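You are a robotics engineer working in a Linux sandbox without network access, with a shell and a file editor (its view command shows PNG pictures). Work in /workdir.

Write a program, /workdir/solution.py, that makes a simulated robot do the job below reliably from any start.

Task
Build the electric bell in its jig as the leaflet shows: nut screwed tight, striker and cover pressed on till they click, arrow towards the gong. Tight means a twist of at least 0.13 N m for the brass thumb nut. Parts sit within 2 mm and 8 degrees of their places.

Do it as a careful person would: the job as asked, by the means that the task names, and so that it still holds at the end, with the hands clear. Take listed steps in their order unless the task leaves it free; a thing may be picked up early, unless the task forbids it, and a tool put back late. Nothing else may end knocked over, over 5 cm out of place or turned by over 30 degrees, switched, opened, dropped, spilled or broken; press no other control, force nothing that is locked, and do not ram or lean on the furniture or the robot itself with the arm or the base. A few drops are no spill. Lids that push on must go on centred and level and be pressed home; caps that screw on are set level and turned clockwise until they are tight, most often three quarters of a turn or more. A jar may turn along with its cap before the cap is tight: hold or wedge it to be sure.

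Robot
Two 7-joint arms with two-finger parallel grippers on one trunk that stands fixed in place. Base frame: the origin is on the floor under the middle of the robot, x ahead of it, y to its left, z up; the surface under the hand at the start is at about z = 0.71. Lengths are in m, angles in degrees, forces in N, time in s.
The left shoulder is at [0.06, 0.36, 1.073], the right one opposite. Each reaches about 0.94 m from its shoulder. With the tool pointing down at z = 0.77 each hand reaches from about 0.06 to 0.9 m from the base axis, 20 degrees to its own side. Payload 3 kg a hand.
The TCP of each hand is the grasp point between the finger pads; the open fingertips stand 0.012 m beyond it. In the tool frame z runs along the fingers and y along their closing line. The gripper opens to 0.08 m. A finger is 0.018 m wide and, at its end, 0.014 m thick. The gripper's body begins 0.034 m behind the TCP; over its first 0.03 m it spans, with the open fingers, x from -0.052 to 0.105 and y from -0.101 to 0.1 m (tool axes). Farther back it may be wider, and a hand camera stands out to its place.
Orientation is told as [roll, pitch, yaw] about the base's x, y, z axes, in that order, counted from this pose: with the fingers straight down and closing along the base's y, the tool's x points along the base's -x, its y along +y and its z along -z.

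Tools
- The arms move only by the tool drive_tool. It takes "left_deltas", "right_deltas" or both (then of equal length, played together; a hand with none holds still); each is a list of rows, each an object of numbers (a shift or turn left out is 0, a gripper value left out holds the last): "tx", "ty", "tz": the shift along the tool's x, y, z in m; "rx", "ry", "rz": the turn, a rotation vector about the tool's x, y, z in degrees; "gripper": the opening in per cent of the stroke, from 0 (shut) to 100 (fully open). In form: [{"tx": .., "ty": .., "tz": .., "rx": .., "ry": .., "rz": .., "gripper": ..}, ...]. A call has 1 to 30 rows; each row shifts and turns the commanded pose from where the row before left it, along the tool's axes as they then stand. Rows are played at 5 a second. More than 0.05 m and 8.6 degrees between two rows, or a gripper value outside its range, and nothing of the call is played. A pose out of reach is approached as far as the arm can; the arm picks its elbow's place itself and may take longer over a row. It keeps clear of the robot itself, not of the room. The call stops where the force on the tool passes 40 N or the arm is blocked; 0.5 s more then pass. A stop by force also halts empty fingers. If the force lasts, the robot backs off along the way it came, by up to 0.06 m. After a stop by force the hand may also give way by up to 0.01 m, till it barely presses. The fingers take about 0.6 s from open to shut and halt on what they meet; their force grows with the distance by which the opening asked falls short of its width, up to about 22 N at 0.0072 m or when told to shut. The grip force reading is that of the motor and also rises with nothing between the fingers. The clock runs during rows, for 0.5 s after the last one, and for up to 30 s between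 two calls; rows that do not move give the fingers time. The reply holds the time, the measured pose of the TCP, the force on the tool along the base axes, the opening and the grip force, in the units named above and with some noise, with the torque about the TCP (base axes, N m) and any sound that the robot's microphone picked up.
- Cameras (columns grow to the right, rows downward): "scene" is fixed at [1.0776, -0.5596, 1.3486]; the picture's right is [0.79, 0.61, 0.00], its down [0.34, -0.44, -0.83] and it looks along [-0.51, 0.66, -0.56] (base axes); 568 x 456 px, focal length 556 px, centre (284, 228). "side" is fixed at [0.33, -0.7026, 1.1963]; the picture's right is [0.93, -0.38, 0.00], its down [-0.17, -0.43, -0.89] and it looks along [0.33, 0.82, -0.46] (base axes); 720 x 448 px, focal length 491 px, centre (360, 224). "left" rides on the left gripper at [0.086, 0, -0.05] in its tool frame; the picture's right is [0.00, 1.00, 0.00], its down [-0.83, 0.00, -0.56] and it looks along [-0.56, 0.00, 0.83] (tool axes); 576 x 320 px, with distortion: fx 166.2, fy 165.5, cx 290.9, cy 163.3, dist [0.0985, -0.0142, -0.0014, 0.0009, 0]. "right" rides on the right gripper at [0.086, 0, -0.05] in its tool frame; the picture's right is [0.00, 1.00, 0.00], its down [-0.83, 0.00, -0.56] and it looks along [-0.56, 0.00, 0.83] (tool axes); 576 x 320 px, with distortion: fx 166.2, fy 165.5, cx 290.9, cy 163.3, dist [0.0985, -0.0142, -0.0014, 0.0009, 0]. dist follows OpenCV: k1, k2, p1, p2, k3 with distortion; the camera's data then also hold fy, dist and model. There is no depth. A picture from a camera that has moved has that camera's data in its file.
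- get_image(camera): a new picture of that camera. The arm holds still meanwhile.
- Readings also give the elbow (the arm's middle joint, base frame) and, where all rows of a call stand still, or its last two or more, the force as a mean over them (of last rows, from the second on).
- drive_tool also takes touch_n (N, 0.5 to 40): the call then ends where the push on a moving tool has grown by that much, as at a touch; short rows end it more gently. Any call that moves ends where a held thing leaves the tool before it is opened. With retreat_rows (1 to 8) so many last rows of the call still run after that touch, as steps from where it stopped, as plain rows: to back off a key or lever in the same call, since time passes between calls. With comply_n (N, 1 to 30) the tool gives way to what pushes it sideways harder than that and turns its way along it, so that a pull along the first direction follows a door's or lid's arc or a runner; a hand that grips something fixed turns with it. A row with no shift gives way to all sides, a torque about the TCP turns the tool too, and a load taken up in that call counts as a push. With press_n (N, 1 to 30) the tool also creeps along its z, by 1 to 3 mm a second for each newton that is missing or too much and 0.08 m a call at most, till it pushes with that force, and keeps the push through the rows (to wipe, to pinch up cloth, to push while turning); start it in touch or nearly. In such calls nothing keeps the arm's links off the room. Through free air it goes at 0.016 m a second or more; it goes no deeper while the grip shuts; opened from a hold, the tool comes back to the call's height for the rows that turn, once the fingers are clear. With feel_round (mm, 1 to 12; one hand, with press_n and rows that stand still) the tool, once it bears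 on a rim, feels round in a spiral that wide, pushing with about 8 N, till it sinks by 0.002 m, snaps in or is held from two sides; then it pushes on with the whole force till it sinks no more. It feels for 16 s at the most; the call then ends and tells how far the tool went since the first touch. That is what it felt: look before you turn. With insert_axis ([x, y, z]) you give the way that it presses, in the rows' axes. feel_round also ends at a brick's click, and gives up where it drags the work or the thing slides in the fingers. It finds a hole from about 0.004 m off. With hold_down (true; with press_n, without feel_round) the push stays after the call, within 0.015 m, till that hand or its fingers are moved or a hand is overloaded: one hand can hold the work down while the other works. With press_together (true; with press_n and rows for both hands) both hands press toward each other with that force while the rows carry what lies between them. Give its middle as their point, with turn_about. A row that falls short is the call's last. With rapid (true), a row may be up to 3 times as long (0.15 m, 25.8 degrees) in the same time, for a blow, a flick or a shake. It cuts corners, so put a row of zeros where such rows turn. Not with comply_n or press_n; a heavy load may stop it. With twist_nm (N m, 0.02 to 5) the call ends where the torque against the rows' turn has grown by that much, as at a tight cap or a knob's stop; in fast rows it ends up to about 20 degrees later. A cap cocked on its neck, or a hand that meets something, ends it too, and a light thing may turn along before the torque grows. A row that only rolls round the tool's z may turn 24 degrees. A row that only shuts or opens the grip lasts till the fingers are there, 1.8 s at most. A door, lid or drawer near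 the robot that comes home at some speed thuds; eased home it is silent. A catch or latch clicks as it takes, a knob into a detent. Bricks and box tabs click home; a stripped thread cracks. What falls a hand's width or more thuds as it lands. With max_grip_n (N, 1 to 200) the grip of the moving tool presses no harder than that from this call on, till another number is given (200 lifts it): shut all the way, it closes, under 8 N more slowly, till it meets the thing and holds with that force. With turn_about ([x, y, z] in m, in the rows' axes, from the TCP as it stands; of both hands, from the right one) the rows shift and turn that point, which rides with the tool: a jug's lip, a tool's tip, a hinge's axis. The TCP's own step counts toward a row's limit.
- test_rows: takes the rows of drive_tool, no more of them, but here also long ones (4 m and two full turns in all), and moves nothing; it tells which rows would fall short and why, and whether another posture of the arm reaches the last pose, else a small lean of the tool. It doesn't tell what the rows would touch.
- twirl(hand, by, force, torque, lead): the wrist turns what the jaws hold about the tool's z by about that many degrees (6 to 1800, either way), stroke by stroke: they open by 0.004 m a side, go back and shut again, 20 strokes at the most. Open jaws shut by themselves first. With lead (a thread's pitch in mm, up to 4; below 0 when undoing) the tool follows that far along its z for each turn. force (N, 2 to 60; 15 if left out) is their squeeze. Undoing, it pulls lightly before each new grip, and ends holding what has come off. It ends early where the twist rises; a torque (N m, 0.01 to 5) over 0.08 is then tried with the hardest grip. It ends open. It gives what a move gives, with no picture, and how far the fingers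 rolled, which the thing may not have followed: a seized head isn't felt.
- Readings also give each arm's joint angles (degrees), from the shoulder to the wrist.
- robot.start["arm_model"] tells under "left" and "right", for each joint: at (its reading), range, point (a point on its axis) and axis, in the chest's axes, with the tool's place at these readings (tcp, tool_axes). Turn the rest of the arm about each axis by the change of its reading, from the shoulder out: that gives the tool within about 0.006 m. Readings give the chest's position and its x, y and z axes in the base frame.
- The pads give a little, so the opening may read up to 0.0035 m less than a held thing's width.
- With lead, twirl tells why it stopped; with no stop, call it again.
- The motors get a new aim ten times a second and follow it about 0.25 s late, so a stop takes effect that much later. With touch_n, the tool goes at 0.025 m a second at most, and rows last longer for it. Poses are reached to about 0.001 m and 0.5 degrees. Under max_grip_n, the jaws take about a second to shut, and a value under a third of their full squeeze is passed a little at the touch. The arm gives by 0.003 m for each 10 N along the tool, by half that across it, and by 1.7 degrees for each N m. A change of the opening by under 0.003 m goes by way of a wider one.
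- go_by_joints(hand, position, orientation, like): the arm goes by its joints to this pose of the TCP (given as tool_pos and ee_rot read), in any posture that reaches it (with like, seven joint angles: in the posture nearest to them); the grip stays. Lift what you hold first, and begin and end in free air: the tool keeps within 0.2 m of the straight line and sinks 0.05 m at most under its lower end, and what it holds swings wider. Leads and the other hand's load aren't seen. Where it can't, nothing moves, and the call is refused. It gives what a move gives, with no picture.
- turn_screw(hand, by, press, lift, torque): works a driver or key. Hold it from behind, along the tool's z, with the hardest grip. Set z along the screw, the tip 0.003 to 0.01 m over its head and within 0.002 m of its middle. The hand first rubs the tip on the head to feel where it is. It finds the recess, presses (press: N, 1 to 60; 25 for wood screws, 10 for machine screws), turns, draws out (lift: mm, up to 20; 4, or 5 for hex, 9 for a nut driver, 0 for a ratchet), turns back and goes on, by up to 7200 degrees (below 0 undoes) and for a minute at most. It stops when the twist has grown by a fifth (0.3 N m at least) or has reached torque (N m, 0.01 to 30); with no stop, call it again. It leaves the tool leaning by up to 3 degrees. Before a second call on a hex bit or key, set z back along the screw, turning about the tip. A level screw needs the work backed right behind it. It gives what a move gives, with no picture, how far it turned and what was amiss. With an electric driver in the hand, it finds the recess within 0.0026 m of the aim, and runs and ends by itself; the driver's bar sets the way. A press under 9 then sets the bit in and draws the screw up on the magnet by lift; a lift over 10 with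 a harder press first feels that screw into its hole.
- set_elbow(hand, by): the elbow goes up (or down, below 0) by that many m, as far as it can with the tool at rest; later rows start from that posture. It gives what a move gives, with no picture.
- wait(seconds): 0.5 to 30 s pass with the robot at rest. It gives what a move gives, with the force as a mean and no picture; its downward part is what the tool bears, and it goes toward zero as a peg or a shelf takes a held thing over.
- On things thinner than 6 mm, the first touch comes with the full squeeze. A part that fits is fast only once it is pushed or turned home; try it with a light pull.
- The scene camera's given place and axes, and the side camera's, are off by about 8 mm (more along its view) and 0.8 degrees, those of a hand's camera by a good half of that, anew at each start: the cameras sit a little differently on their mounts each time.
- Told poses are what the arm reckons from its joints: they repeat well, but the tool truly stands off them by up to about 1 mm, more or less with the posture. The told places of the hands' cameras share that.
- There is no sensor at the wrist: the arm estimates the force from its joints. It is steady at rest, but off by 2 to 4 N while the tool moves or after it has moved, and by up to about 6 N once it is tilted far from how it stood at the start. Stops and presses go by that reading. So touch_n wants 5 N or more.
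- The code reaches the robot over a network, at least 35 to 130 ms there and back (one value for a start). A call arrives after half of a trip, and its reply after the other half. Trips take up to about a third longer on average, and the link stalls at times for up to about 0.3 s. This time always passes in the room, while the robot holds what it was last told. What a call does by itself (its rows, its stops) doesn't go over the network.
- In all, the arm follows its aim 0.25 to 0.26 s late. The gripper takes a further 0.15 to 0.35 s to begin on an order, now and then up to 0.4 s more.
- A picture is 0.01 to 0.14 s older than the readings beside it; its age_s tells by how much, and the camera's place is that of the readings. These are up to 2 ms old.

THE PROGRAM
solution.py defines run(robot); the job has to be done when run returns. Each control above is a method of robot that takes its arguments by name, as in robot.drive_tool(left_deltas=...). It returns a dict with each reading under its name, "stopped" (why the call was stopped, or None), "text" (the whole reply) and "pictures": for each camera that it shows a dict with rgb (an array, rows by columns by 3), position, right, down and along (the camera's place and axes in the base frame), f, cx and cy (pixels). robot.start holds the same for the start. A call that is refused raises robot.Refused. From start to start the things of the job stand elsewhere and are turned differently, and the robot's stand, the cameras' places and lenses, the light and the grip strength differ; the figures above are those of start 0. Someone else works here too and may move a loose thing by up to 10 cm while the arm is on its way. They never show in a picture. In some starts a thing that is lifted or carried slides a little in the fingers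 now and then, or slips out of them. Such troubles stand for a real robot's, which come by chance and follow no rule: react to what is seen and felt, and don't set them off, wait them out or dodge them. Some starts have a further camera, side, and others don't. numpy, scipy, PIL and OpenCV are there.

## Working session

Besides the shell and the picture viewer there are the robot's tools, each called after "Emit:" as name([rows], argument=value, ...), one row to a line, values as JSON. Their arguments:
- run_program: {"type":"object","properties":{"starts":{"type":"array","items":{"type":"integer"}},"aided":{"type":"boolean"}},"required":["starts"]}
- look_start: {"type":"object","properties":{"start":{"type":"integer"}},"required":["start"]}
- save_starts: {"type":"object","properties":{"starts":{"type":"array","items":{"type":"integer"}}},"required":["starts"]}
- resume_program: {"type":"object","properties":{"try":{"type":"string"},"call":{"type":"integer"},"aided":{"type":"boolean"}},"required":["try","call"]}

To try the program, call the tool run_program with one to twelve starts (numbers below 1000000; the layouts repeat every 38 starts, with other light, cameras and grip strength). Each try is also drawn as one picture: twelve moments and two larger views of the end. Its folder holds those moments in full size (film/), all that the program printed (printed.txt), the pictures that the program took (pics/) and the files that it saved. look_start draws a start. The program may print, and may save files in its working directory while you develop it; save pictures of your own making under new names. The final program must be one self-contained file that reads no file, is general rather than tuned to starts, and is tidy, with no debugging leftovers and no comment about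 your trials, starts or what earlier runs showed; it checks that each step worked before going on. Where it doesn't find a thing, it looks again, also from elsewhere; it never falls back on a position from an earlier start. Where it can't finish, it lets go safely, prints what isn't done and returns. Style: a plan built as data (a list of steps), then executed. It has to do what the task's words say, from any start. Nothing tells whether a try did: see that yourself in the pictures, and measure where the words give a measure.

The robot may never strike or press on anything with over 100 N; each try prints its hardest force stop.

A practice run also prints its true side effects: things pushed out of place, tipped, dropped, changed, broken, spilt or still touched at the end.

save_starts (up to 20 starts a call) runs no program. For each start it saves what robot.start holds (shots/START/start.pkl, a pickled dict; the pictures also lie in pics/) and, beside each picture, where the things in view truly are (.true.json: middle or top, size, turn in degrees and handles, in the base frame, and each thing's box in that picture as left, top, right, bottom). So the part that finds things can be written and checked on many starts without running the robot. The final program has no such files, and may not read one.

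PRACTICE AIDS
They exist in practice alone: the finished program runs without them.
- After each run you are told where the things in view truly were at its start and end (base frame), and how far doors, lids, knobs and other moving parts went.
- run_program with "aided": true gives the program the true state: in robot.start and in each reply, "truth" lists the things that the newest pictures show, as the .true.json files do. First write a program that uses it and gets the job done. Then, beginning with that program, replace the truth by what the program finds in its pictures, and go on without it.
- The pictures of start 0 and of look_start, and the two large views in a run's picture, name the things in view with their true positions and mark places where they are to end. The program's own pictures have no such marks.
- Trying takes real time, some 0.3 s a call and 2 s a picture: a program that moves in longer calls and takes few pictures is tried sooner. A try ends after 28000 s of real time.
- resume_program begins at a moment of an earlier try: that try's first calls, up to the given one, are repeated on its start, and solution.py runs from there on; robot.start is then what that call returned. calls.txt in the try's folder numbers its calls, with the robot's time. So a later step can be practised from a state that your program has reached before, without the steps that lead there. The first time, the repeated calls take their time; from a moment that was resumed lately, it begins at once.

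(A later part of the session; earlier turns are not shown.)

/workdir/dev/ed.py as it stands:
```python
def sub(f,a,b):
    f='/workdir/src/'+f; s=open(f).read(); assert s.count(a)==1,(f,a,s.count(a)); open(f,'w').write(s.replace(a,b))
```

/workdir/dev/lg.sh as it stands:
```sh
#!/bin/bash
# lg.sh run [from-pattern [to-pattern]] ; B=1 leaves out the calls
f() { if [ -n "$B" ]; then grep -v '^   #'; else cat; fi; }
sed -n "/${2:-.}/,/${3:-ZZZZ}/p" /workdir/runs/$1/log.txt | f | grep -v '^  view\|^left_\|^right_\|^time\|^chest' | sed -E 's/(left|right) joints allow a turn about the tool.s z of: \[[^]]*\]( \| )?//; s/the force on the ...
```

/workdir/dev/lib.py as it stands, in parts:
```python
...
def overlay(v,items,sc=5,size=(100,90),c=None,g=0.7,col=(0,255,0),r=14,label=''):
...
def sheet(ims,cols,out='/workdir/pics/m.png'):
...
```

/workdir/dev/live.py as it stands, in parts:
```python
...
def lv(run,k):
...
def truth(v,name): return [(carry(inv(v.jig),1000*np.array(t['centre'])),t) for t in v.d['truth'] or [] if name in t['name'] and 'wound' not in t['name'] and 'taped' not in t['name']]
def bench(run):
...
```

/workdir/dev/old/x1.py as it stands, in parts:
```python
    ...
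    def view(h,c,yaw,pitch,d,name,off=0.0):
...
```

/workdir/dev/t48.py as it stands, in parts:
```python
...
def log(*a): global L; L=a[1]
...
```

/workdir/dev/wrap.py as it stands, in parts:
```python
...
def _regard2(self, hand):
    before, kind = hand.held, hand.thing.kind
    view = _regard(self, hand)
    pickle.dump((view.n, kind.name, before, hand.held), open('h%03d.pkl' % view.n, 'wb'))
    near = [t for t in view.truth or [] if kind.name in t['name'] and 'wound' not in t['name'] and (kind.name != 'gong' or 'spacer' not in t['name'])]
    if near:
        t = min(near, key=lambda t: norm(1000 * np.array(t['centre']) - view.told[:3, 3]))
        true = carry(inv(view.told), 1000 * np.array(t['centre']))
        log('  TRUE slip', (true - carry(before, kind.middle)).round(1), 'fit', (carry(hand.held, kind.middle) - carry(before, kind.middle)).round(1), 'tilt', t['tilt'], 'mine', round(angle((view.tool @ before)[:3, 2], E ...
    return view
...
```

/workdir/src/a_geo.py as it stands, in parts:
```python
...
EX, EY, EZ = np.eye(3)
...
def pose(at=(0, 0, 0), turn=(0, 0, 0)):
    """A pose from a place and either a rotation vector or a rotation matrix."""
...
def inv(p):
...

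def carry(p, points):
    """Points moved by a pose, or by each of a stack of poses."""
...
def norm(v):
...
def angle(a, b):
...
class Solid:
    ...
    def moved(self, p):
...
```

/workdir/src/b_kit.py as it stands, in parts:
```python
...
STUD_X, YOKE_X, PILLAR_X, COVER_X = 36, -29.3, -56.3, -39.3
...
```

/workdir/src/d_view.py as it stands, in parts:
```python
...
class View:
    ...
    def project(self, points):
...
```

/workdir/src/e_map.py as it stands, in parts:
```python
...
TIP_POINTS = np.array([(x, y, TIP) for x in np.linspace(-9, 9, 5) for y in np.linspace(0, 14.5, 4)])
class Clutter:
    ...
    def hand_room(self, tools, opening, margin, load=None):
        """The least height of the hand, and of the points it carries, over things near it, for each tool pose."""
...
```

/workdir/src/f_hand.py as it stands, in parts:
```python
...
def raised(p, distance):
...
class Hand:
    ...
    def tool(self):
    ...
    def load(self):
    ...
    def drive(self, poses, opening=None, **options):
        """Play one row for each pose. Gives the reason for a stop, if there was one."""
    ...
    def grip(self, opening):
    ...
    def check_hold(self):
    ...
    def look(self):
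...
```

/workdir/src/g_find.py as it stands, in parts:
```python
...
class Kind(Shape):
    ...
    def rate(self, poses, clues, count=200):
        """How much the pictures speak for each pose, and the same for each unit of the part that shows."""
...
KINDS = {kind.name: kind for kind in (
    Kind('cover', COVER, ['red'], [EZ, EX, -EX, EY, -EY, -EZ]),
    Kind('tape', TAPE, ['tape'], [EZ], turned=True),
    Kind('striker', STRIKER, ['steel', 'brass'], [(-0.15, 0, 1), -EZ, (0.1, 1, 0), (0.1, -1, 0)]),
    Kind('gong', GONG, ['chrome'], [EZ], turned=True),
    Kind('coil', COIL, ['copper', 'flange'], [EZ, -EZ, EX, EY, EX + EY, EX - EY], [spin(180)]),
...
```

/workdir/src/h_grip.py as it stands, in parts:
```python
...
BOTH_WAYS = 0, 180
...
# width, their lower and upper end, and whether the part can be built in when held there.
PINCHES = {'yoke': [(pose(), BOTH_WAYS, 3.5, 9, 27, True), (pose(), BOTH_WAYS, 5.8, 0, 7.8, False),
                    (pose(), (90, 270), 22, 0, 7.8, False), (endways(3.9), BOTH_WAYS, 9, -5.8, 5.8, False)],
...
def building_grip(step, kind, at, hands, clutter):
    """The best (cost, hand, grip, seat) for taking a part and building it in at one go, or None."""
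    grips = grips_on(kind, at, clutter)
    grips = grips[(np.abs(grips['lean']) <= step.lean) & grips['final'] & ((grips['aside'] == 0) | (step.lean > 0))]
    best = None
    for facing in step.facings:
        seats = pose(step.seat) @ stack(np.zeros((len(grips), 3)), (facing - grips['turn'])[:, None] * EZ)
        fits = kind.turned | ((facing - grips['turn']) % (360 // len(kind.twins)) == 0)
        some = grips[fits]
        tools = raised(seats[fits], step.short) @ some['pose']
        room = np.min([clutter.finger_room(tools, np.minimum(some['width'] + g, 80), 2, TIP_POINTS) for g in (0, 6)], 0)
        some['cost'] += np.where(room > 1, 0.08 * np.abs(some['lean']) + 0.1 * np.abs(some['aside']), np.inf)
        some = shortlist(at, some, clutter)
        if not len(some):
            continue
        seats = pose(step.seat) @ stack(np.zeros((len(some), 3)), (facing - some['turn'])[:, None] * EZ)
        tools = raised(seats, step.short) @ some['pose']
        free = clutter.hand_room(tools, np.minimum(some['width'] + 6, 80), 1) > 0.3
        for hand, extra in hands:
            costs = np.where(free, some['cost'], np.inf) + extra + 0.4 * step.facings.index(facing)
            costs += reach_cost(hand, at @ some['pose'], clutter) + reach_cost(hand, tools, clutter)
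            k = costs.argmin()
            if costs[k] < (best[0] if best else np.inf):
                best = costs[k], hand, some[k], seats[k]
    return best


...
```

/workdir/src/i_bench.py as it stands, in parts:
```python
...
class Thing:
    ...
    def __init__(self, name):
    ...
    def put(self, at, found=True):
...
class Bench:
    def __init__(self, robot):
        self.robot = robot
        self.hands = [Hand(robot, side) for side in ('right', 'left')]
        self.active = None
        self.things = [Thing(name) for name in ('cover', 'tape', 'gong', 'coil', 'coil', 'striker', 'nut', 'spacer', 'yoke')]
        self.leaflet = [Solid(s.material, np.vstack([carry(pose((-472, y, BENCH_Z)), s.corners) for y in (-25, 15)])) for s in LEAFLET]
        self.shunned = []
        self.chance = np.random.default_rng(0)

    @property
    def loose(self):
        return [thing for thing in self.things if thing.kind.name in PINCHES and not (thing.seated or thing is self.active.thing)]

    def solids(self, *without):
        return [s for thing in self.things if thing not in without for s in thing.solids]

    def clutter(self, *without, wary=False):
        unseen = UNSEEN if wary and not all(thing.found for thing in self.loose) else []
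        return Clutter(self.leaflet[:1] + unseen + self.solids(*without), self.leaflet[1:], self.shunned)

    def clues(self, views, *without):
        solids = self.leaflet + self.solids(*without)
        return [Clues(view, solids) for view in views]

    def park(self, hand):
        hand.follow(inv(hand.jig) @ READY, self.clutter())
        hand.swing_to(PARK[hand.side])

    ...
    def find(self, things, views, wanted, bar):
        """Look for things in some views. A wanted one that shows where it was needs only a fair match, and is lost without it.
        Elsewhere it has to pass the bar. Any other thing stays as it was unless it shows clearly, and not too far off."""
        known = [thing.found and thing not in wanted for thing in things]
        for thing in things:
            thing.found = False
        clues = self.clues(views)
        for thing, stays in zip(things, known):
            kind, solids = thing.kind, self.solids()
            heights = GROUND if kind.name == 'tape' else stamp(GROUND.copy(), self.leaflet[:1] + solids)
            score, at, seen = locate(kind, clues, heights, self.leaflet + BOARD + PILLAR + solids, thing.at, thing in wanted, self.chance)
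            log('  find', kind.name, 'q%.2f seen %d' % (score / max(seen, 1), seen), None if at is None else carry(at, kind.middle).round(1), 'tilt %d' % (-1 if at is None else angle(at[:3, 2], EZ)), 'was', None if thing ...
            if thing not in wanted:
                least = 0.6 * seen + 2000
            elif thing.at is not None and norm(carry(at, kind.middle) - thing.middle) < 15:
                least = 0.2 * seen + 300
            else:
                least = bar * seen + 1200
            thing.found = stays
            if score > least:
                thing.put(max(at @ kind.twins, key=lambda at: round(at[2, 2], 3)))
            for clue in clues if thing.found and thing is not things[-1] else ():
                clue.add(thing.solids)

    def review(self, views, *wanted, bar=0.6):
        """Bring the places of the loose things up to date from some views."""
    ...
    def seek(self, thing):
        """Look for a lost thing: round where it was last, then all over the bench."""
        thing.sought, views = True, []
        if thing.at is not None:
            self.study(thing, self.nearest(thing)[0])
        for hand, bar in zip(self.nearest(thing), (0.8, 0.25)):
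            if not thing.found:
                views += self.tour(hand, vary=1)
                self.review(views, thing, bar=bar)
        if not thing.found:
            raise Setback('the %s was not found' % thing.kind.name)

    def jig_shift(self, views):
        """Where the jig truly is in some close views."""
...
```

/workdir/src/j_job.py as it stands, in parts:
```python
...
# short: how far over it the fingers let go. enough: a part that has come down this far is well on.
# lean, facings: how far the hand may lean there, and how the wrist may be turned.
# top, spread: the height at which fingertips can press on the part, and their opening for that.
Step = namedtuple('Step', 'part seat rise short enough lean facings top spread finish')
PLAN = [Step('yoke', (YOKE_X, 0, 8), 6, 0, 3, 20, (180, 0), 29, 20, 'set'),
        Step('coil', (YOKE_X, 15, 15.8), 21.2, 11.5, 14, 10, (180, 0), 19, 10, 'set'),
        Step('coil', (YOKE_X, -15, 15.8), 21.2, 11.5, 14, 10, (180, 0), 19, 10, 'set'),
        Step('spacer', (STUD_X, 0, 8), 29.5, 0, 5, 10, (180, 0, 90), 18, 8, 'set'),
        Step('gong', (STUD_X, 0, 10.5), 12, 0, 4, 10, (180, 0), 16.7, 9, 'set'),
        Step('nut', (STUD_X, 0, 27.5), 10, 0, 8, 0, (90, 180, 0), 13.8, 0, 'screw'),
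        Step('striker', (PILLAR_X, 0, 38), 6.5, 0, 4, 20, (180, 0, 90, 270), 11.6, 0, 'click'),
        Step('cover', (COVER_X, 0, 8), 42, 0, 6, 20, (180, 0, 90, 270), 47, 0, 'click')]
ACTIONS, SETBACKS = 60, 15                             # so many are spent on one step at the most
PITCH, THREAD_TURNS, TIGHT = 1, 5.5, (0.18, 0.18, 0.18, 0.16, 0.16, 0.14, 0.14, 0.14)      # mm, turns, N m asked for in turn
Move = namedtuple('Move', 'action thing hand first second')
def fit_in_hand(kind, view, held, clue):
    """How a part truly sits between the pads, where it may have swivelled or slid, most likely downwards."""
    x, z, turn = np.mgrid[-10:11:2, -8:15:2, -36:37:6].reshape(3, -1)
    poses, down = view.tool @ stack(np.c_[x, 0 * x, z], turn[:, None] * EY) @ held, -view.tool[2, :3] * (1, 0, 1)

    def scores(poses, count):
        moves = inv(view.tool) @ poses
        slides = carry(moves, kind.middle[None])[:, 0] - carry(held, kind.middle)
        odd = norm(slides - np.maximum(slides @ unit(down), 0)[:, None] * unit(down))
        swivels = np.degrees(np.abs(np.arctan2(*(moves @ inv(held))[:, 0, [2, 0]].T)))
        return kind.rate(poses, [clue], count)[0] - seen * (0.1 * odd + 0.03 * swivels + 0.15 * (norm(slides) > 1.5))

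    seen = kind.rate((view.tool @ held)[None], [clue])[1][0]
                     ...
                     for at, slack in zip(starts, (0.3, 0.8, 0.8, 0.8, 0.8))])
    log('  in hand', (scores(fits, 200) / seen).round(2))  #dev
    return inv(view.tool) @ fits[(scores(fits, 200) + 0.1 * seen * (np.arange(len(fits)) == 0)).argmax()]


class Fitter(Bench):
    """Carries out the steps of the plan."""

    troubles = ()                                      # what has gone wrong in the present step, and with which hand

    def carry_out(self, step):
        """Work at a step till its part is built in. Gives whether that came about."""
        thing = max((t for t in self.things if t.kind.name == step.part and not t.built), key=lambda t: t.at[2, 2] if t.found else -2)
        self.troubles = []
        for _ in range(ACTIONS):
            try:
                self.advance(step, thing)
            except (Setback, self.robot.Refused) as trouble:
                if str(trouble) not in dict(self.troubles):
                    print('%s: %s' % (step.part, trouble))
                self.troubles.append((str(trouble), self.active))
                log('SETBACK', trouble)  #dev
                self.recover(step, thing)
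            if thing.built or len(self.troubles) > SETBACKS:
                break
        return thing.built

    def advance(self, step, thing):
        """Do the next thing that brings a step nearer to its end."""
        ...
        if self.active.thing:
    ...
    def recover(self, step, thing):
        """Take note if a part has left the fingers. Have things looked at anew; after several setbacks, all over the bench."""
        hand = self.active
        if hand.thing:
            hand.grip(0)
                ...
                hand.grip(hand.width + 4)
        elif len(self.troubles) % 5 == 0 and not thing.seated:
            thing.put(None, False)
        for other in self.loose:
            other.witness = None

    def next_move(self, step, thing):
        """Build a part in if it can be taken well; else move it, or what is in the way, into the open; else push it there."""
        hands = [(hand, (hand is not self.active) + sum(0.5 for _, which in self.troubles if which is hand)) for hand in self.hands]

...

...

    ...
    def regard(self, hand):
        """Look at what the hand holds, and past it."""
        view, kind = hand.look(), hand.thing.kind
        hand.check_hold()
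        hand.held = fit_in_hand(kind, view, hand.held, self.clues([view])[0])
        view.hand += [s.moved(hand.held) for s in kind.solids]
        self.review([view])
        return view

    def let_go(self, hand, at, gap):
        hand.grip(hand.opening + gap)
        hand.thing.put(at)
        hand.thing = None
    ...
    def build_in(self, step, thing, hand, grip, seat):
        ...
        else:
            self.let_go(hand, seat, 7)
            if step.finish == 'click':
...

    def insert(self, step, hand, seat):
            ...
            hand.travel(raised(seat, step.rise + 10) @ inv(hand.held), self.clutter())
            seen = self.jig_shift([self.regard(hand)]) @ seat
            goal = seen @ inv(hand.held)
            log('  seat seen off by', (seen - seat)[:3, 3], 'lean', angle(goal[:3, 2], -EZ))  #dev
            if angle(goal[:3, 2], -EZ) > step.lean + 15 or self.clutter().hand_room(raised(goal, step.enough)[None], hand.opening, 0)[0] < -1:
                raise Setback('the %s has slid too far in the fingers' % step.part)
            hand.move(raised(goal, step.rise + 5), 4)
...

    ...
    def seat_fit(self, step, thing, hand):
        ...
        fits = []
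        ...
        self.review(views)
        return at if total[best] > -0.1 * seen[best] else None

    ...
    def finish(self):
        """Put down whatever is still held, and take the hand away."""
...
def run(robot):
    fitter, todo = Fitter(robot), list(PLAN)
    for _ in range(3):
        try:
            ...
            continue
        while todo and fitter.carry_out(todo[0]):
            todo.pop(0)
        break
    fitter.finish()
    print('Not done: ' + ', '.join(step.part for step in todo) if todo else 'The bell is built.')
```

```bash
cd /workdir/dev && cat lib.py | head -60; cat t47.py | head -50
```

```text
import sys,glob,pickle,os,time,json
for _f in sorted(glob.glob('/workdir/src/[a-z]_*.py')): exec(compile(open(_f).read(),_f,'exec'),globals())
np.set_printoptions(precision=2,suppress=True,linewidth=170)
def load(f):
    d=pickle.load(open(f,'rb')); v=View(d['picture'],d['told'],d['opening']); v.m0=v.mount
    v.d=d; v.side=d['side']; v.name=os.path.basename(f)[:-4]; v.put(inv(d['jig'])@v.told,d['mount']); return v
def overlay(v,items,sc=5,size=(100,90),c=None,g=0.7,col=(0,255,0),r=14,label=''):
    uvs=[]
    for sh,T in items:
        i,_=sh.edges(carry(inv(T),v.eye)); P=carry(T,sh.points[i]); P=P[carry(v.back,P)[:,2]>10]; uvs.append(v.project(P))
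    if c is None: c=(uvs[0].min(0)+uvs[0].max(0))/2
    elif len(c)==3: c=v.project(np.array([c],float))[0]
    o=np.array(c)-np.array(size)/2
    im=cv2.warpAffine(v.rgb,np.array([[sc,0,-o[0]*sc],[0,sc,-o[1]*sc]],float),(int(size[0]*sc),int(size[1]*sc)),flags=cv2.INTER_CUBIC)
    im=(255*(im/255.)**g).astype(np.uint8)[:,:,::-1].copy()
    for uv in uvs:
        for u in (uv-o)*sc: cv2.circle(im,(int(u[0]*16),int(u[1]*16)),r,col,-1,cv2.LINE_AA,4)
    cv2.putText(im,getattr(v,'name','')+' '+label,(3,14),0,.45,(0,255,255),1)
    return im
def full(v,items,sc=1.5,**k): return overlay(v,items,sc,(576,320),(288,160),r=k.pop('r',8),**k)
def sheet(ims,cols,out='/workdir/pics/m.png'):
    ims=list(ims)
    while len(ims)%cols: ims.append(ims[0]*0)
    cv2.imwrite(out,np.vstack([np.hstack(ims[i:i+cols]) for i in range(0,len(ims),cols)]))
def ortho(v,xs,ys,z,res=0.5):
    X,Y=np.meshgrid(np.arange(*xs,res),np.arange(ys[1],ys[0],-res))
    return sample(v.rgb,v.project(np.stack([X,Y,X*0+z],-1)),cv2.INTER_CUBIC)[:,:,::-1].copy()
from live import *
import re
def cases():
    for f in sorted(glob.glob('/workdir/runs/01[45]_start*/h*.pkl')):
        run=f.split('/')[-2]; n,name,before,after=pickle.load(open(f,'rb')); yield run,n,name,before,after
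if __name__=='__main__':
    ims=[]
    for run,n,name,before,after in cases():
        k=KINDS[name]; d=after@inv(before)
        if norm(carry(after,k.middle)-carry(before,k.middle))>1.8 or norm(rotvec(d))>5:
            v=lv(run,n); print(run,n,name,(carry(after,k.middle)-carry(before,k.middle)).round(1),rotvec(d).round(1))
            c=v.project(carry(v.tool@before,k.middle)[None])[0]
            ims+=[overlay(v,[(k,v.tool@T)],3,(110,100),c,r=7,label=run[9:]) for T in (before,after)]
    sheet(ims,6)
```

```bash
cd /workdir/dev && cat > t50.py <<'E'
from live import *
ims=[]
for run,n in (('017_start25',33),('017_start25',39),('017_start9',None),('017_start14',70)):
    if n is None:
        for f in sorted(glob.glob('/workdir/runs/%s/h*.pkl'%run)):
            a=pickle.load(open(f,'rb')); v=lv(run,a[0]); 
            t=[norm(carry(v.tool@a[2],KINDS['coil'].middle)-c) for c,_ in truth(v,'coil')]
            if a[1]=='coil' and 6<min(t)<10: n=a[0]
    if not os.path.exists('/workdir/runs/%s/h%03d.pkl'%(run,n)): continue
    _,name,before,after=pickle.load(open('/workdir/runs/%s/h%03d.pkl'%(run,n),'rb')); k=KINDS[name]; v=lv(run,n)
    c=v.project(carry(v.tool@before,k.middle)[None])[0]
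    ims+=[overlay(v,[],3,(130,110),c,r=7,label=run[9:]),overlay(v,[(k,v.tool@after)],3,(130,110),c,r=7,label=run[9:])]
sheet(ims,2)
E
python3 t50.py
```

```text
(no output)
```

View /workdir/pics/m.png

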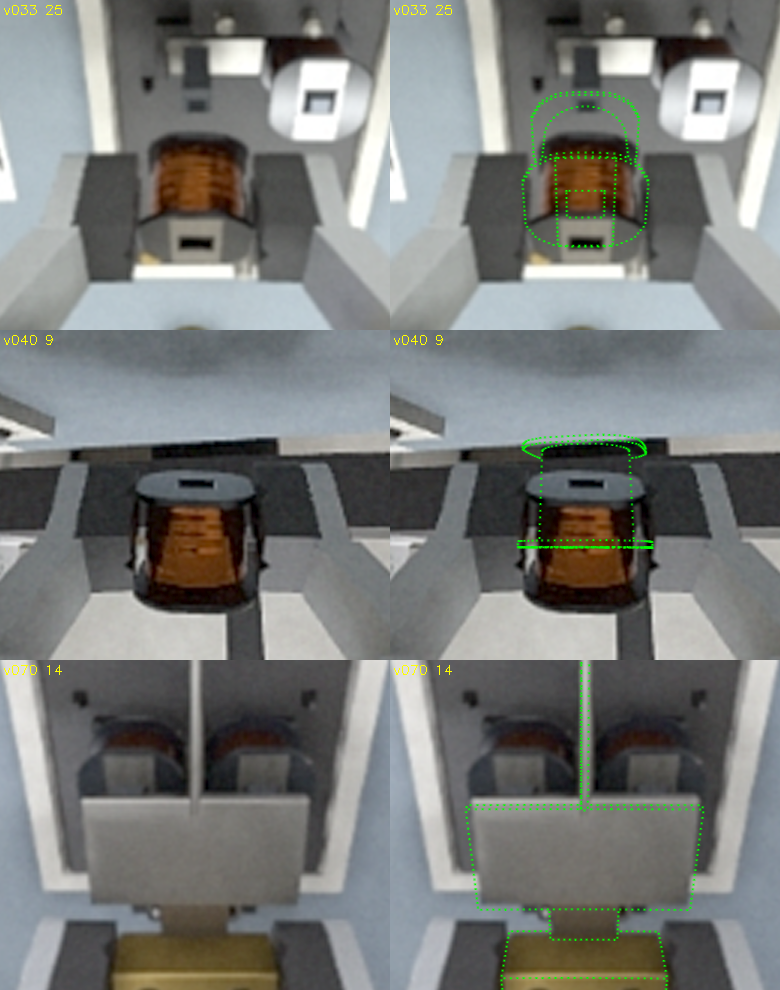

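```bash
cd /workdir/dev && cat t48.py; cat both.sh all2.sh; nproc; free -g | head -2
```

```text
from t47 import *
def log(*a): global L; L=a[1]
lib.log=log
B={}
for i,(run,n,name,before,after) in enumerate(cases()):
    if i%2!=int(sys.argv[1]): continue
    if run not in B: B={run:bench(run)[0]}
    b=B[run]; k=KINDS[name]; v=lv(run,n)
    near=[t for t in v.d['truth'] or [] if name in t['name'] and 'wound' not in t['name'] and (name!='gong' or 'spacer' not in t['name'])]
    t=min(near,key=lambda t:norm(1000*np.array(t['centre'])-v.told[:3,3])); true=carry(inv(v.told),1000*np.array(t['centre']))
    if norm(true-carry(before,k.middle))>6: continue
    seated=[s.moved(pose(st.seat)) for st in PLAN[:[p.part for p in PLAN].index(name)] for s in KINDS[st.part].solids]
    h=fit_in_hand(k,v,before,Clues(v,b.leaflet+seated))
    e0=true-carry(before,k.middle); e1=true-carry(h,k.middle); r=rotvec(h@inv(before))[1]
    print(run[4:],n,name,'err %.1f -> %.1f'%(norm(e0),norm(e1)),'swivel %.0f'%r,*((e0.round(1),e1.round(1),L) if max(norm(e0),norm(e1))>1.6 or abs(r)>3 else ()))
export OMP_NUM_THREADS=1 OPENBLAS_NUM_THREADS=1; python3 $1 0 5 6 7 8 9 11 13 > /tmp/a.txt 2>&1 & python3 $1 14 17 18 19 25 29 33 37 > /tmp/b.txt 2>&1; wait; cat /tmp/a.txt /tmp/b.txt
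export OMP_NUM_THREADS=1 OPENBLAS_NUM_THREADS=1; python3 $1 0 5 6 7 8 9 11 13 015_start0 015_start3 015_start4 015_start6 > /tmp/a.txt 2>&1 & python3 $1 14 17 18 19 25 29 33 37 015_start7 015_start17 015_start18 015_start37 > /tmp/b.txt 2>&1; wait; cat /tmp/a.txt /tmp/b.txt
2
               total        used        free      shared  buff/cache   available
Mem:               3           0           3           0           0           3
```

```bash
cd /workdir/dev && cat > e1.py <<'E'
from ed import sub
J='/workdir/src/j_job.py'
sub(J,'''    """How a part truly sits between the pads, where it may have swivelled or slid, most likely downwards."""
    x, z, turn = np.mgrid[-10:11:2, -8:15:2, -36:37:6].reshape(3, -1)''','''    """How a part truly sits between the pads, where it may have swivelled or slid, most likely downwards; and how well that fits."""
    x, z, turn = np.mgrid[-14:15:2, -8:15:2, -36:37:6].reshape(3, -1)''')
sub(J,'''seen * (0.1 * odd + 0.03 * swivels + 0.15 * (norm(slides) > 1.5))''','''seen * (0.5 * np.tanh(0.2 * odd + 0.06 * swivels) + 0.15 * (norm(slides) > 1.5))''')
sub(J,'''    log('  in hand', (scores(fits, 200) / seen).round(2))  #dev
    return inv(view.tool) @ fits[(scores(fits, 200) + 0.1 * seen * (np.arange(len(fits)) == 0)).argmax()]
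''','''    log('  in hand', (scores(fits, 200) / seen).round(2))  #dev
    best = fits[(scores(fits, 200) + 0.1 * seen * (np.arange(len(fits)) == 0)).argmax()]
    return inv(view.tool) @ best, kind.rate(best[None], [clue])[0][0] / max(seen, 1)
''')
E
python3 e1.py; sed -i "s/01\[45\]_start/01[457]_start/" t47.py; sed -i 's/h=fit_in_hand(k,v,before,Clues(v,b.leaflet+seated))/h,q=fit_in_hand(k,v,before,Clues(v,b.leaflet+seated))/; s/>6: continue/>15: continue/; s/.swivel %.0f.%r,/"swivel %.0f q%.2f"%(r,q),/' t48.py
export OMP_NUM_THREADS=1 OPENBLAS_NUM_THREADS=1; (timeout 560 python3 t48.py 0 > /tmp/a.txt 2>&1 & timeout 560 python3 t48.py 1 > /tmp/b.txt 2>&1; wait); cat /tmp/a.txt /tmp/b.txt | wc -l; cat /tmp/a.txt /tmp/b.txt | grep "\[\|Err\|q-\|q0.0\|q0.1" | sort | cut -c1-170
```

```text
10
ValueError: too many values to unpack (expected 2)
ValueError: too many values to unpack (expected 2)Traceback (most recent call last):
  File "/workdir/dev/e1.py", line 3, in <module>
    sub(J,'''    """How a part truly sits between the pads, where it may have swivelled or slid, most likely downwards."""
    ~~~^^^^^^^^^^^^^^^^^^^^^^^^^^^^^^^^^^^^^^^^^^^^^^^^^^^^^^^^^^^^^^^^^^^^^^^^^^^^^^^^^^^^^^^^^^^^^^^^^^^^^^^^^^^^^^^^^^^
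        x, z, turn = np.mgrid[-10:11:2, -8:15:2, -36:37:6].reshape(3, -1)''','''    """How a part truly sits between the pads, where it may have swivelled or slid, most likely downwards; and how well that fits."""
        ^^^^^^^^^^^^^^^^^^^^^^^^^^^^^^^^^^^^^^^^^^^^^^^^^^^^^^^^^^^^^^^^^^^^^^^^^^^^^^^^^^^^^^^^^^^^^^^^^^^^^^^^^^^^^^^^^^^^^^^^^^^^^^^^^^^^^^^^^^^^^^^^^^^^^^^^^^^^^^^^^^^^^^^^^^^^^^^^^^^^^^^^^^^^^^^^^^^^^^^^^^^^^
        x, z, turn = np.mgrid[-14:15:2, -8:15:2, -36:37:6].reshape(3, -1)''')
        ^^^^^^^^^^^^^^^^^^^^^^^^^^^^^^^^^^^^^^^^^^^^^^^^^^^^^^^^^^^^^^^^^^^^^
  File "/workdir/dev/ed.py", line 2, in sub
    f='/workdir/src/'+f; s=open(f).read(); assert s.count(a)==1,(f,a,s.count(a)); open(f,'w').write(s.replace(a,b))
                           ~~~~^^^
FileNotFoundError: [Errno 2] No such file or directory: '/workdir/src//workdir/src/j_job.py'
```

```bash
cd /workdir/dev && sed -i "s#J='/workdir/src/j_job.py'#J='j_job.py'#" e1.py && python3 e1.py; 
export OMP_NUM_THREADS=1 OPENBLAS_NUM_THREADS=1; (timeout 560 python3 t48.py 0 > /tmp/a.txt 2>&1 & timeout 560 python3 t48.py 1 > /tmp/b.txt 2>&1; wait); cat /tmp/a.txt /tmp/b.txt | wc -l; cat /tmp/a.txt /tmp/b.txt | grep "\[\|Err\|q-\|q0.0\|q0.1" | sort | cut -c1-170
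```

```text
184
start11 30 yoke err 3.3 -> 3.3 swivel 0 q0.14 [-2.9 -0.3  1.6] [-2.8 -0.1  1.7] [ 0.12  0.1  -0.19 -0.02 -0.19]
start14 70 striker err 4.1 -> 3.8 swivel -0 q0.86 [-1.2 -0.2  3.9] [-1.4  0.1  3.6] [0.82 0.83 0.86 0.81 0.81]
start25 33 coil err 13.0 -> 3.1 swivel 16 q0.84 [-12.9   0.2   2. ] [-2.1  0.1  2.2] [-0.28  0.19  0.14  0.18  0.17]
start26 55 coil err 1.5 -> 1.6 swivel 0 q0.22 [ 0.4  1.3 -0.6] [ 0.4  1.4 -0.8] [0.21 0.26 0.01 0.16 0.18]
start26 77 nut err 1.9 -> 2.1 swivel 0 q1.20 [ 1.5 -0.2 -1.1] [ 1.9 -0.3 -0.7] [1.14 0.65 0.71 0.86 0.74]
start3 23 coil err 1.6 -> 1.3 swivel 0 q0.96 [0.8 0.4 1.3] [0.7 0.4 1. ] [0.93 0.94 0.76 0.73 0.8 ]
start3 29 coil err 3.2 -> 0.7 swivel 0 q0.78 [-0.6  0.1  3.1] [ 0.4  0.1 -0.5] [-0.01  0.48  0.57  0.42  0.35]
start36 13 yoke err 7.6 -> 1.4 swivel 1 q0.51 [0.3 0.  7.6] [ 0.7 -0.1  1.2] [-0.1   0.3   0.28  0.13 -0.  ]
start36 31 coil err 1.4 -> 1.7 swivel -0 q1.01 [1.2 0.2 0.7] [1.3 0.3 1. ] [0.97 1.   0.84 0.68 0.59]
start7 18 yoke err 8.3 -> 8.4 swivel 0 q0.89 [ 8.1  0.5 -1.8] [ 8.2  0.6 -1.8] [0.87 0.84 0.78 0.55 0.29]
start7 23 yoke err 1.7 -> 1.5 swivel 0 q1.02 [ 1.3  0.  -1.1] [ 1.2 -0.  -0.8] [0.99 0.9  0.78 0.82 0.63]
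start7 30 yoke err 3.8 -> 3.6 swivel -0 q0.74 [ 2.8  1.1 -2.3] [ 2.6  1.  -2.2] [0.71 0.64 0.36 0.62 0.32]
start7 48 spacer err 0.4 -> 1.1 swivel -10 q0.79 [ 0.4 -0.  -0.1] [0.7 0.1 0.8] [0.19 0.2  0.46 0.28 0.08]
start9 36 coil err 1.9 -> 1.9 swivel 0 q0.12 [-1.8 -0.7 -0.2] [-1.7 -0.4 -0.5] [0.08 0.04 0.03 0.02 0.02]
start9 40 coil err 7.9 -> 4.3 swivel 5 q0.76 [-6.9 -0.4 -3.8] [ 4.3 -0.3  0.4] [-0.3   0.12  0.04 -0.07 -0.14]
```

```bash
cd /workdir && B=1 dev/lg.sh 017_start26 "seat fit" "ADVANCE coil" | grep -v "straighten" | cut -c1-150 | head -40; B=1 dev/lg.sh 017_start11 "seat fit" "ADVANCE coil" | grep -v "straighten" | cut -c1-150 | head -30
```

```text
 seat fit [-0.5] [0.82 0.02 -2.25] [-0.99 -2.71 -0.05] raw [0.62 -0.05 -1.59]
SETBACK the yoke is not in its seat
ADVANCE yoke t138 (array([-29.3, 0. , 22.5]), 0)
 find yoke q0.15 seen 8202 [-44.8 3.2 28.7] tilt 9 was [-29.3 0. 22.5] False
 find yoke q0.33 seen 16255 [-44.3 2.8 29.1] tilt 8 was [-29.3 0. 22.5] False
 find yoke q0.27 seen 26463 [-44.2 3. 28.6] tilt 8 was [-29.3 0. 22.5] False
SETBACK the yoke was not found
ADVANCE yoke t219 (array([-29.3, 0. , 22.5]), 0)
 find yoke q0.45 seen 8165 [-44.2 3.3 28.3] tilt 9 was [-29.3 0. 22.5] False
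 find yoke q0.34 seen 14667 [-44.5 3.1 28.4] tilt 9 was [-29.3 0. 22.5] False
 find yoke q0.33 seen 23150 [-44.3 3.1 28. ] tilt 8 was [-29.3 0. 22.5] False
ADVANCE yoke t350 found (array([-44.3, 3.1, 28. ]), 8)
 move ('build_in', 'yoke', 'right')
 find yoke q0.34 seen 9370 [-43.9 3.3 28.3] tilt 10 was [-44.3 3.1 28. ] False
ADVANCE yoke t380 found (array([-43.9, 3.3, 28.3]), 10)
 move ('build_in', 'yoke', 'right')
 grip cost 1.3 pinch 0 turn 0 lean 0 aside -6 gap 14 width 37.0 z [0.18 0. -0.98]
 last look [-0.06 0.04 0.14] [0.01 -0.04 0.05]
 in hand [0.39 0.34 0.09 0.17 0.26]
 TRUE slip [-0. -0. 0.] fit [0.5 0.1 -0.4] tilt 1 mine 0 1
 seat seen off by [0.6 0.23 0.6 ] lean 0.29097593249874226
 inserted, left [-0.22 0.48 6.75]
 felt, left [2.08 0.39 0.55]
ADVANCE yoke t420 found seated (array([-28.7, 0.2, 23.1]), 0)
 seat fit [0.37] [0.79 0.65 0.16] [0.21 -1.78 0.24] raw [1.47 1.04 0.37]
ADVANCE coil t429 found (array([-155.6, 122.4, -5. ]), 0)
 seat fit [0.48 0.05 0.49 0.08 0.06] [-0.24 -0.06 1. ] [-0.39 1.06 -0.73] raw [0.02 0.08 1.4 ]
ADVANCE coil t507 found (array([-105.6, -114.5, -2.2]), 91)
 seat fit [0.3 -0.04 0.34 -0.08 -0.08] [-0.52 0.63 1.05] [0.46 0.73 -1.19] raw [0. 1.16 1.27]
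ADVANCE spacer t635 found (array([246.9, 71.1, 9.4]), 0)
 move ('build_in', 'spacer', 'right')
 find spacer q2.10 seen 4227 [246.3 70.8 9.3] tilt 0 was [246.9 71.1 9.4] False
ADVANCE spacer t647 found (array([246.3, 70.8, 9.3]), 0)
 move ('build_in', 'spacer', 'right')
 grip cost 0.1 pinch 0 turn 195 lean 0 aside 0 gap 14 width 17.8 z [0. 0. -1.]
 last look [0.14 -0.02 0.36] [-0.09 0.01 0.26]
 in hand [0.7 0.61 0.6 0.5 0.63]
 TRUE slip [0.5 0.5 -0.5] fit [-0.4 -0.1 -0.5] tilt 0 mine 0 0
 seat seen off by [0.2 0.2 0.55] lean 0.502287819531443
 inserted, left [0.02 1. 0.1 ]
 seat fit [-0.19] [-0.64 0. -1.94] [0.01 -1.55 0.33] raw [-0.2 0.05 -1.72]
SETBACK the yoke is not in its seat
ADVANCE yoke t206 (array([-29.3, 0. , 22.5]), 0)
 find yoke q0.59 seen 793 [-205.1 22.1 32.1] tilt 125 was [-29.3 0. 22.5] False
 find yoke q0.26 seen 15277 [-35.6 -0. 20. ] tilt 99 was [-29.3 0. 22.5] False
ADVANCE yoke t260 found (array([-35.6, -0. , 20. ]), 100)
 move ('shift', 'yoke', 'right')
 find yoke q0.53 seen 9761 [-34.7 -0.3 23.9] tilt 73 was [-35.6 -0. 20. ] False
ADVANCE yoke t294 found (array([-34.7, -0.3, 23.9]), 74)
 move ('shift', 'yoke', 'right')
 grip cost 0.8 pinch 0 turn 180 lean -40 aside 0 gap 14 width 37.0 z [0.56 0. -0.83]
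 last look [0.09 -0.02 -0.53] [0.02 0.19 -0.71]
 set down at [150. 0. 15.08] tilt 6.799999999999955
 in hand [0.1 0.09 -0.25 -0.05 -0.26]
 TRUE slip [-2.9 -0.3 1.6] fit [-0.2 -0.1 -0.1] tilt 8 mine 7 7
ADVANCE yoke t338 found (array([149.8, 0.5, 15.1]), 7)
 move ('build_in', 'yoke', 'right')
 find yoke q1.64 seen 9272 [149.8 -4.5 14.9] tilt 0 was [149.8 0.5 15.1] False
ADVANCE yoke t348 found (array([149.8, -4.5, 14.9]), 0)
 move ('build_in', 'yoke', 'right')
 grip cost 0.0 pinch 0 turn 0 lean 0 aside 0 gap 14 width 37.0 z [-0. -0. -1.]
 last look [-0.03 0.07 0.32] [-0.05 0.03 -0.11]
 in hand [0.5 0.4 0.17 -0.06 0.03]
 TRUE slip [0.2 0.1 0.9] fit [0.2 0. -0.3] tilt 0 mine 0 0
 seat seen off by [0.24 -0.23 0.51] lean 0.39119450470664974
 inserted, left [0.18 0.16 0.54]
ADVANCE yoke t383 found seated (array([-29.1, -0.3, 23. ]), 0)
 seat fit [0.52] [0.42 -0. 0.55] [-0.05 -1.05 0.08] raw [0.81 -0.01 0.68]
ADVANCE coil t393 found (array([-195.8, -95.1, 9.8]), 0)
 seat fit [0.39 -0.03 0.38 0.08 0.06] [-0.2 0.13 1.15] [0.25 1.03 3.89] raw [0.19 0.01 1.38]
```

```bash
cd /workdir/dev && cat > e2.py <<'E'
from ed import sub
J='j_job.py'
sub('h_grip.py',"(pose(), BOTH_WAYS, 3.5, 9, 27, True)","(pose(), BOTH_WAYS, 3.5, 11, 28, True)")
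sub('i_bench.py',"least = 0.2 * seen + 300","least = 0.12 * seen + 300")
sub('i_bench.py',"(0.8, 0.25)):","(0.8, 0.1)):")
sub(J,'''# lean, facings: how far the hand may lean there, and how the wrist may be turned.
# top, spread: the height at which fingertips can press on the part, and their opening for that.
Step = namedtuple('Step', 'part seat rise short enough lean facings top spread finish')
PLAN = [Step('yoke', (YOKE_X, 0, 8), 6, 0, 3, 20, (180, 0), 29, 20, 'set'),
        Step('coil', (YOKE_X, 15, 15.8), 21.2, 11.5, 14, 10, (180, 0), 19, 10, 'set'),
        Step('coil', (YOKE_X, -15, 15.8), 21.2, 11.5, 14, 10, (180, 0), 19, 10, 'set'),
        Step('spacer', (STUD_X, 0, 8), 29.5, 0, 5, 10, (180, 0, 90), 18, 8, 'set'),
        Step('gong', (STUD_X, 0, 10.5), 12, 0, 4, 10, (180, 0), 16.7, 9, 'set'),
        Step('nut', (STUD_X, 0, 27.5), 10, 0, 8, 0, (90, 180, 0), 13.8, 0, 'screw'),
        Step('striker', (PILLAR_X, 0, 38), 6.5, 0, 4, 20, (180, 0, 90, 270), 11.6, 0, 'click'),
        Step('cover', (COVER_X, 0, 8), 42, 0, 6, 20, (180, 0, 90, 270), 47, 0, 'click')]
ACTIONS, SETBACKS = 60, 15                             # so many are spent on one step at the most
''','''# lean, facings, gap: how far the hand may lean there, how the wrist may be turned, and by how much the fingers open.
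# top, spread: the height at which fingertips can press on the part, and their opening for that.
Step = namedtuple('Step', 'part seat rise short enough lean facings gap top spread finish')
PLAN = [Step('yoke', (YOKE_X, 0, 8), 6, 0, 3, 20, (180, 0), 17, 29, 20, 'set'),
        Step('coil', (YOKE_X, 15, 15.8), 21.2, 11.5, 14, 10, (180, 0), 7, 19, 10, 'set'),
        Step('coil', (YOKE_X, -15, 15.8), 21.2, 11.5, 14, 10, (180, 0), 7, 19, 10, 'set'),
        Step('spacer', (STUD_X, 0, 8), 29.5, 0, 5, 10, (180, 0, 90), 10, 18, 8, 'set'),
        Step('gong', (STUD_X, 0, 10.5), 12, 0, 4, 10, (180, 0), 8, 16.7, 9, 'set'),
        Step('nut', (STUD_X, 0, 27.5), 10, 0, 8, 0, (90, 180, 0), 8, 13.8, 0, 'screw'),
        Step('striker', (PILLAR_X, 0, 38), 6.5, 0, 4, 20, (180, 0, 90, 270), 8, 11.6, 0, 'click'),
        Step('cover', (COVER_X, 0, 8), 42, 0, 6, 20, (180, 0, 90, 270), 8, 47, 0, 'click')]
ACTIONS, SETBACKS = 250, 15                            # at most so many in all, and so many in one step
''')
sub(J,'''    troubles = ()                                      # what has gone wrong in the present step, and with which hand

    def carry_out(self, step):
        """Work at a step till its part is built in. Gives whether that came about."""
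        thing = max((t for t in self.things if t.kind.name == step.part and not t.built), key=lambda t: t.at[2, 2] if t.found else -2)
        self.troubles = []
        for _ in range(ACTIONS):
            try:
                self.advance(step, thing)
            except (Setback, self.robot.Refused) as trouble:
                if str(trouble) not in dict(self.troubles):
                    print('%s: %s' % (step.part, trouble))
                self.troubles.append((str(trouble), self.active))
                log('SETBACK', trouble)  #dev
                self.recover(step, thing)
            if thing.built or len(self.troubles) > SETBACKS:
                break
        return thing.built
''','''    def __init__(self, robot):
        super().__init__(robot)
        self.chosen = {}                                  # the part that each step works with
        self.troubles = {step: [] for step in PLAN}       # what has gone wrong in it, and with which hand

    @property
    def todo(self):
        return [step for step in PLAN if step not in self.chosen or not self.chosen[step].built]

    def work(self):
        """Work at the first step that isn't done, till none is left or one will not come right."""
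        for _ in range(ACTIONS):
            if not self.todo or len(self.troubles[self.todo[0]]) > SETBACKS:
                break
            step = self.todo[0]
            if step not in self.chosen:
                spare = [thing for thing in self.things if thing.kind.name == step.part and thing not in self.chosen.values()]
                self.chosen[step] = max(spare, key=lambda thing: thing.at[2, 2] if thing.found else -2)
            try:
                self.advance(step, self.chosen[step])
            except (Setback, self.robot.Refused) as trouble:
                if str(trouble) not in dict(self.troubles[step]):
                    print('%s: %s' % (step.part, trouble))
                self.troubles[step].append((str(trouble), self.active))
                log('SETBACK', trouble)  #dev
                self.recover(step, self.chosen[step])
''')
sub(J,'''        """Take note if a part has left the fingers. Have things looked at anew; after several setbacks, all over the bench."""
        hand = self.active
''','''        """Take note if a part has left the fingers. Have things looked at anew: after several setbacks also the part
        that was set in before, and the whole bench."""
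        hand, count, before = self.active, len(self.troubles[step]), PLAN[PLAN.index(step) - 1]
''')
sub(J,'''        elif len(self.troubles) % 5 == 0 and not thing.seated:
            thing.put(None, False)
''','''        elif count % 5 == 0 and not thing.seated:
            thing.put(None, False)
        if count % 3 == 0 and before.finish == 'set' and not thing.seated:
            self.chosen[before].built = False
''')
sub(J,"for _, which in self.troubles if which is hand","for _, which in self.troubles[step] if which is hand")
sub(J,'''        """Look at what the hand holds, and past it."""
        view, kind = hand.look(), hand.thing.kind
        hand.check_hold()
        hand.held = fit_in_hand(kind, view, hand.held, self.clues([view])[0])
        view.hand += [s.moved(hand.held) for s in kind.solids]
        self.review([view])
        return view

    def let_go(self, hand, at, gap):
        hand.grip(hand.opening + gap)
''','''        """Look at what the hand holds, and past it. Gives the view, and whether the part still sits well between the pads."""
        view, kind, before = hand.look(), hand.thing.kind, hand.held
        hand.check_hold()
        hand.held, fit = fit_in_hand(kind, view, before, self.clues([view])[0])
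        view.hand += [s.moved(hand.held) for s in kind.solids]
        self.review([view])
        return view, fit > -0.1 and abs(carry(hand.held - before, kind.middle)[0]) < 6

    def let_go(self, hand, at, gap):
        """Take the push off a part, so that the hand doesn't sink, then open the fingers and back off."""
        hand.drive([hand.tool])
        hand.grip(hand.opening + gap)
''')
sub(J,"self.let_go(hand, seat, 7)","self.let_go(hand, seat, step.gap)")
sub(J,'''            seen = self.jig_shift([self.regard(hand)]) @ seat
            goal = seen @ inv(hand.held)
''','''            view, firm = self.regard(hand)
            seen = self.jig_shift([view]) @ seat
            goal = seen @ inv(hand.held)
''')
sub(J,'''            if angle(goal[:3, 2], -EZ) > step.lean + 15 or self.clutter().hand_room(raised(goal, step.enough)[None], hand.opening, 0)[0] < -1:
''','''            room = self.clutter().hand_room(raised(goal, step.enough)[None], hand.opening, 0)[0]
            if angle(goal[:3, 2], -EZ) > step.lean + 15 or room < -1 or not firm and len(self.troubles[step]) < 5:
''')
sub(J,"return at if total[best] > -0.1 * seen[best] else None","return at if total[best] > (-0.15 if thing.fast else 0.03) * seen[best] else None")
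sub(J,'''    fitter, todo = Fitter(robot), list(PLAN)
''','''    fitter = Fitter(robot)
''')
sub(J,'''        while todo and fitter.carry_out(todo[0]):
            todo.pop(0)
        break
    fitter.finish()
    print('Not done: ' + ', '.join(step.part for step in todo) if todo else 'The bell is built.')''','''        fitter.work()
        break
    fitter.finish()
    print('Not done: ' + ', '.join(step.part for step in fitter.todo) if fitter.todo else 'The bell is built.')''')
sub('h_grip.py',"np.minimum(some['width'] + g, 80), 2, TIP_POINTS) for g in (0, 6)], 0)","np.minimum(some['width'] + g, 80), 2, TIP_POINTS) for g in (0, step.gap - 1)], 0)")
sub('h_grip.py',"np.minimum(some['width'] + 6, 80), 1) > 0.3","np.minimum(some['width'] + step.gap - 1, 80), 1) > 0.3")
E
python3 e2.py; cd ..; sed -i 's/view = _regard(self, hand)/view, firm = _regard(self, hand)/; s/    return view$/    return view, firm/' dev/wrap.py; cat dev/t42.py | head -60; cat dev/build.sh
```

```text
from t24 import *
import lib
lib.log=log
exec(open('dbg.py').read())
def put(h,T):
    h.aim=h.jig@T; h.reading=dict(h.reading); h.reading[h.side+'_joint angles']=h.chain.solve(h.aim[None])[0][0].tolist()
def go(h,A,B,cl,op,tag):
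    put(h,A); r=h.route(B,cl,op)
    if r is None: print(why(h,B,cl,op)); return ' NOWAY(%s)'%tag
    top=max(p[2,3] for p in r[0]); return '' if top<200 or tag in('in','out') else ' %s^%d'%(tag,top)
for n in map(int,sys.argv[1:]):
    b=setup(n)
    for st in PLAN:
        t0_=min([t for t in b.things if t.kind.name==st.part and not t.built],key=lambda t:-t.at[2,2]); out=''
        for k in range(6):
            t0=time.time(); m=b.next_move(st,t0_)
            if m is None: out+=' STUCK'; break
            h=b.active=m.hand; t=m.thing; cl=b.clutter(t); full=b.clutter(); RD=inv(h.jig)@READY
            if m.action==b.push: A=backed(m.first,APPROACH); op=0
            else: A=backed(t.at@m.first['pose'],APPROACH); op=min(m.first['width']+m.first['gap'],80)
            out+=go(h,RD,A,full,op,'in')+go(h,A,RD,full,op,'out')+go(h,pose((0,0,110))@DOWN,A,full,op,'in')
            if m.action!=b.push:
                h.thing=t; h.held=inv(m.first['pose']); G=t.at@m.first['pose']; up=h.above(G,G[2,3]+APPROACH,cl,m.first['width'])
                out+=go(h,backed(G,APPROACH) if up is None else up,raised(m.second,20+(st.rise-10)*(m.action==b.build_in))@m.first['pose'],cl,m.first['width'],'carry'); h.thing=None
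            if m.action==b.build_in: out+=' direct %s %.1f'%(m.hand.side[0],m.first['cost']); break
            out+=' [%s %s tilt %d]'%(t.kind.name,t.middle.round(),angle(t.at[:3,2],EZ))
            if m.action==b.push:
                out+=' push %s by %s;'%(m.hand.side[0],(m.second-m.first)[:2,3].round()); t.at=shifted(t.at,(m.second-m.first)[:3,3]*.93); continue
            h,g,P=m[2:]; t.moves+=1
            out+=' %s g%.1f lean %d->%d to %s;'%(h.side[0],g['cost'],angle((t.at@g['pose'])[:3,2],-EZ),angle((P@g['pose'])[:3,2],-EZ),carry(P,t.kind.middle).round()[:2])
            rests=[up@tw[:3,:3].T for up in t.kind.rests[:,2,:3] for tw in t.kind.twins]
            if t.kind.turned: rests=[carry(spin(a),u) for u in rests for a in range(0,360,5)]
            up=max(rests,key=lambda u:u@P[2,:3]); R=swing(P[:3,:3]@up,EZ)@P; m_=carry(P,t.kind.middle)
            t.at=pose((m_[0],m_[1],float(height(cl.heights,m_))))@grounded(t.kind,R[None])[0]; t.at=max(t.at@t.kind.twins,key=lambda a:round(a[2,2],3))
        if 'NOWAY' in out or '^' in out or 'STUCK' in out or 'push' in out: print(n,st.part,out,flush=True)
        t0_.at=pose(st.seat); t0_.built=t0_.seated=True
#!/bin/bash
# build.sh [extra files...] : concatenate src into solution.py
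cd /workdir; python3 - "$@" <<'P'
import sys,glob
fs=sorted(glob.glob('src/[a-z]_*.py'))+sys.argv[1:]
open('solution.py','w').write('\n\n'.join(open(f).read().rstrip('\n')+'\n' for f in fs))
P
```

```bash
cd /workdir && dev/build.sh dev/rec.py dev/wrap.py && python3 -c "import solution"; df -h /workdir | tail -1; du -sh runs
```

```text
/dev/vda        252G  3.5G   78G   5% /
1.9G	runs
```

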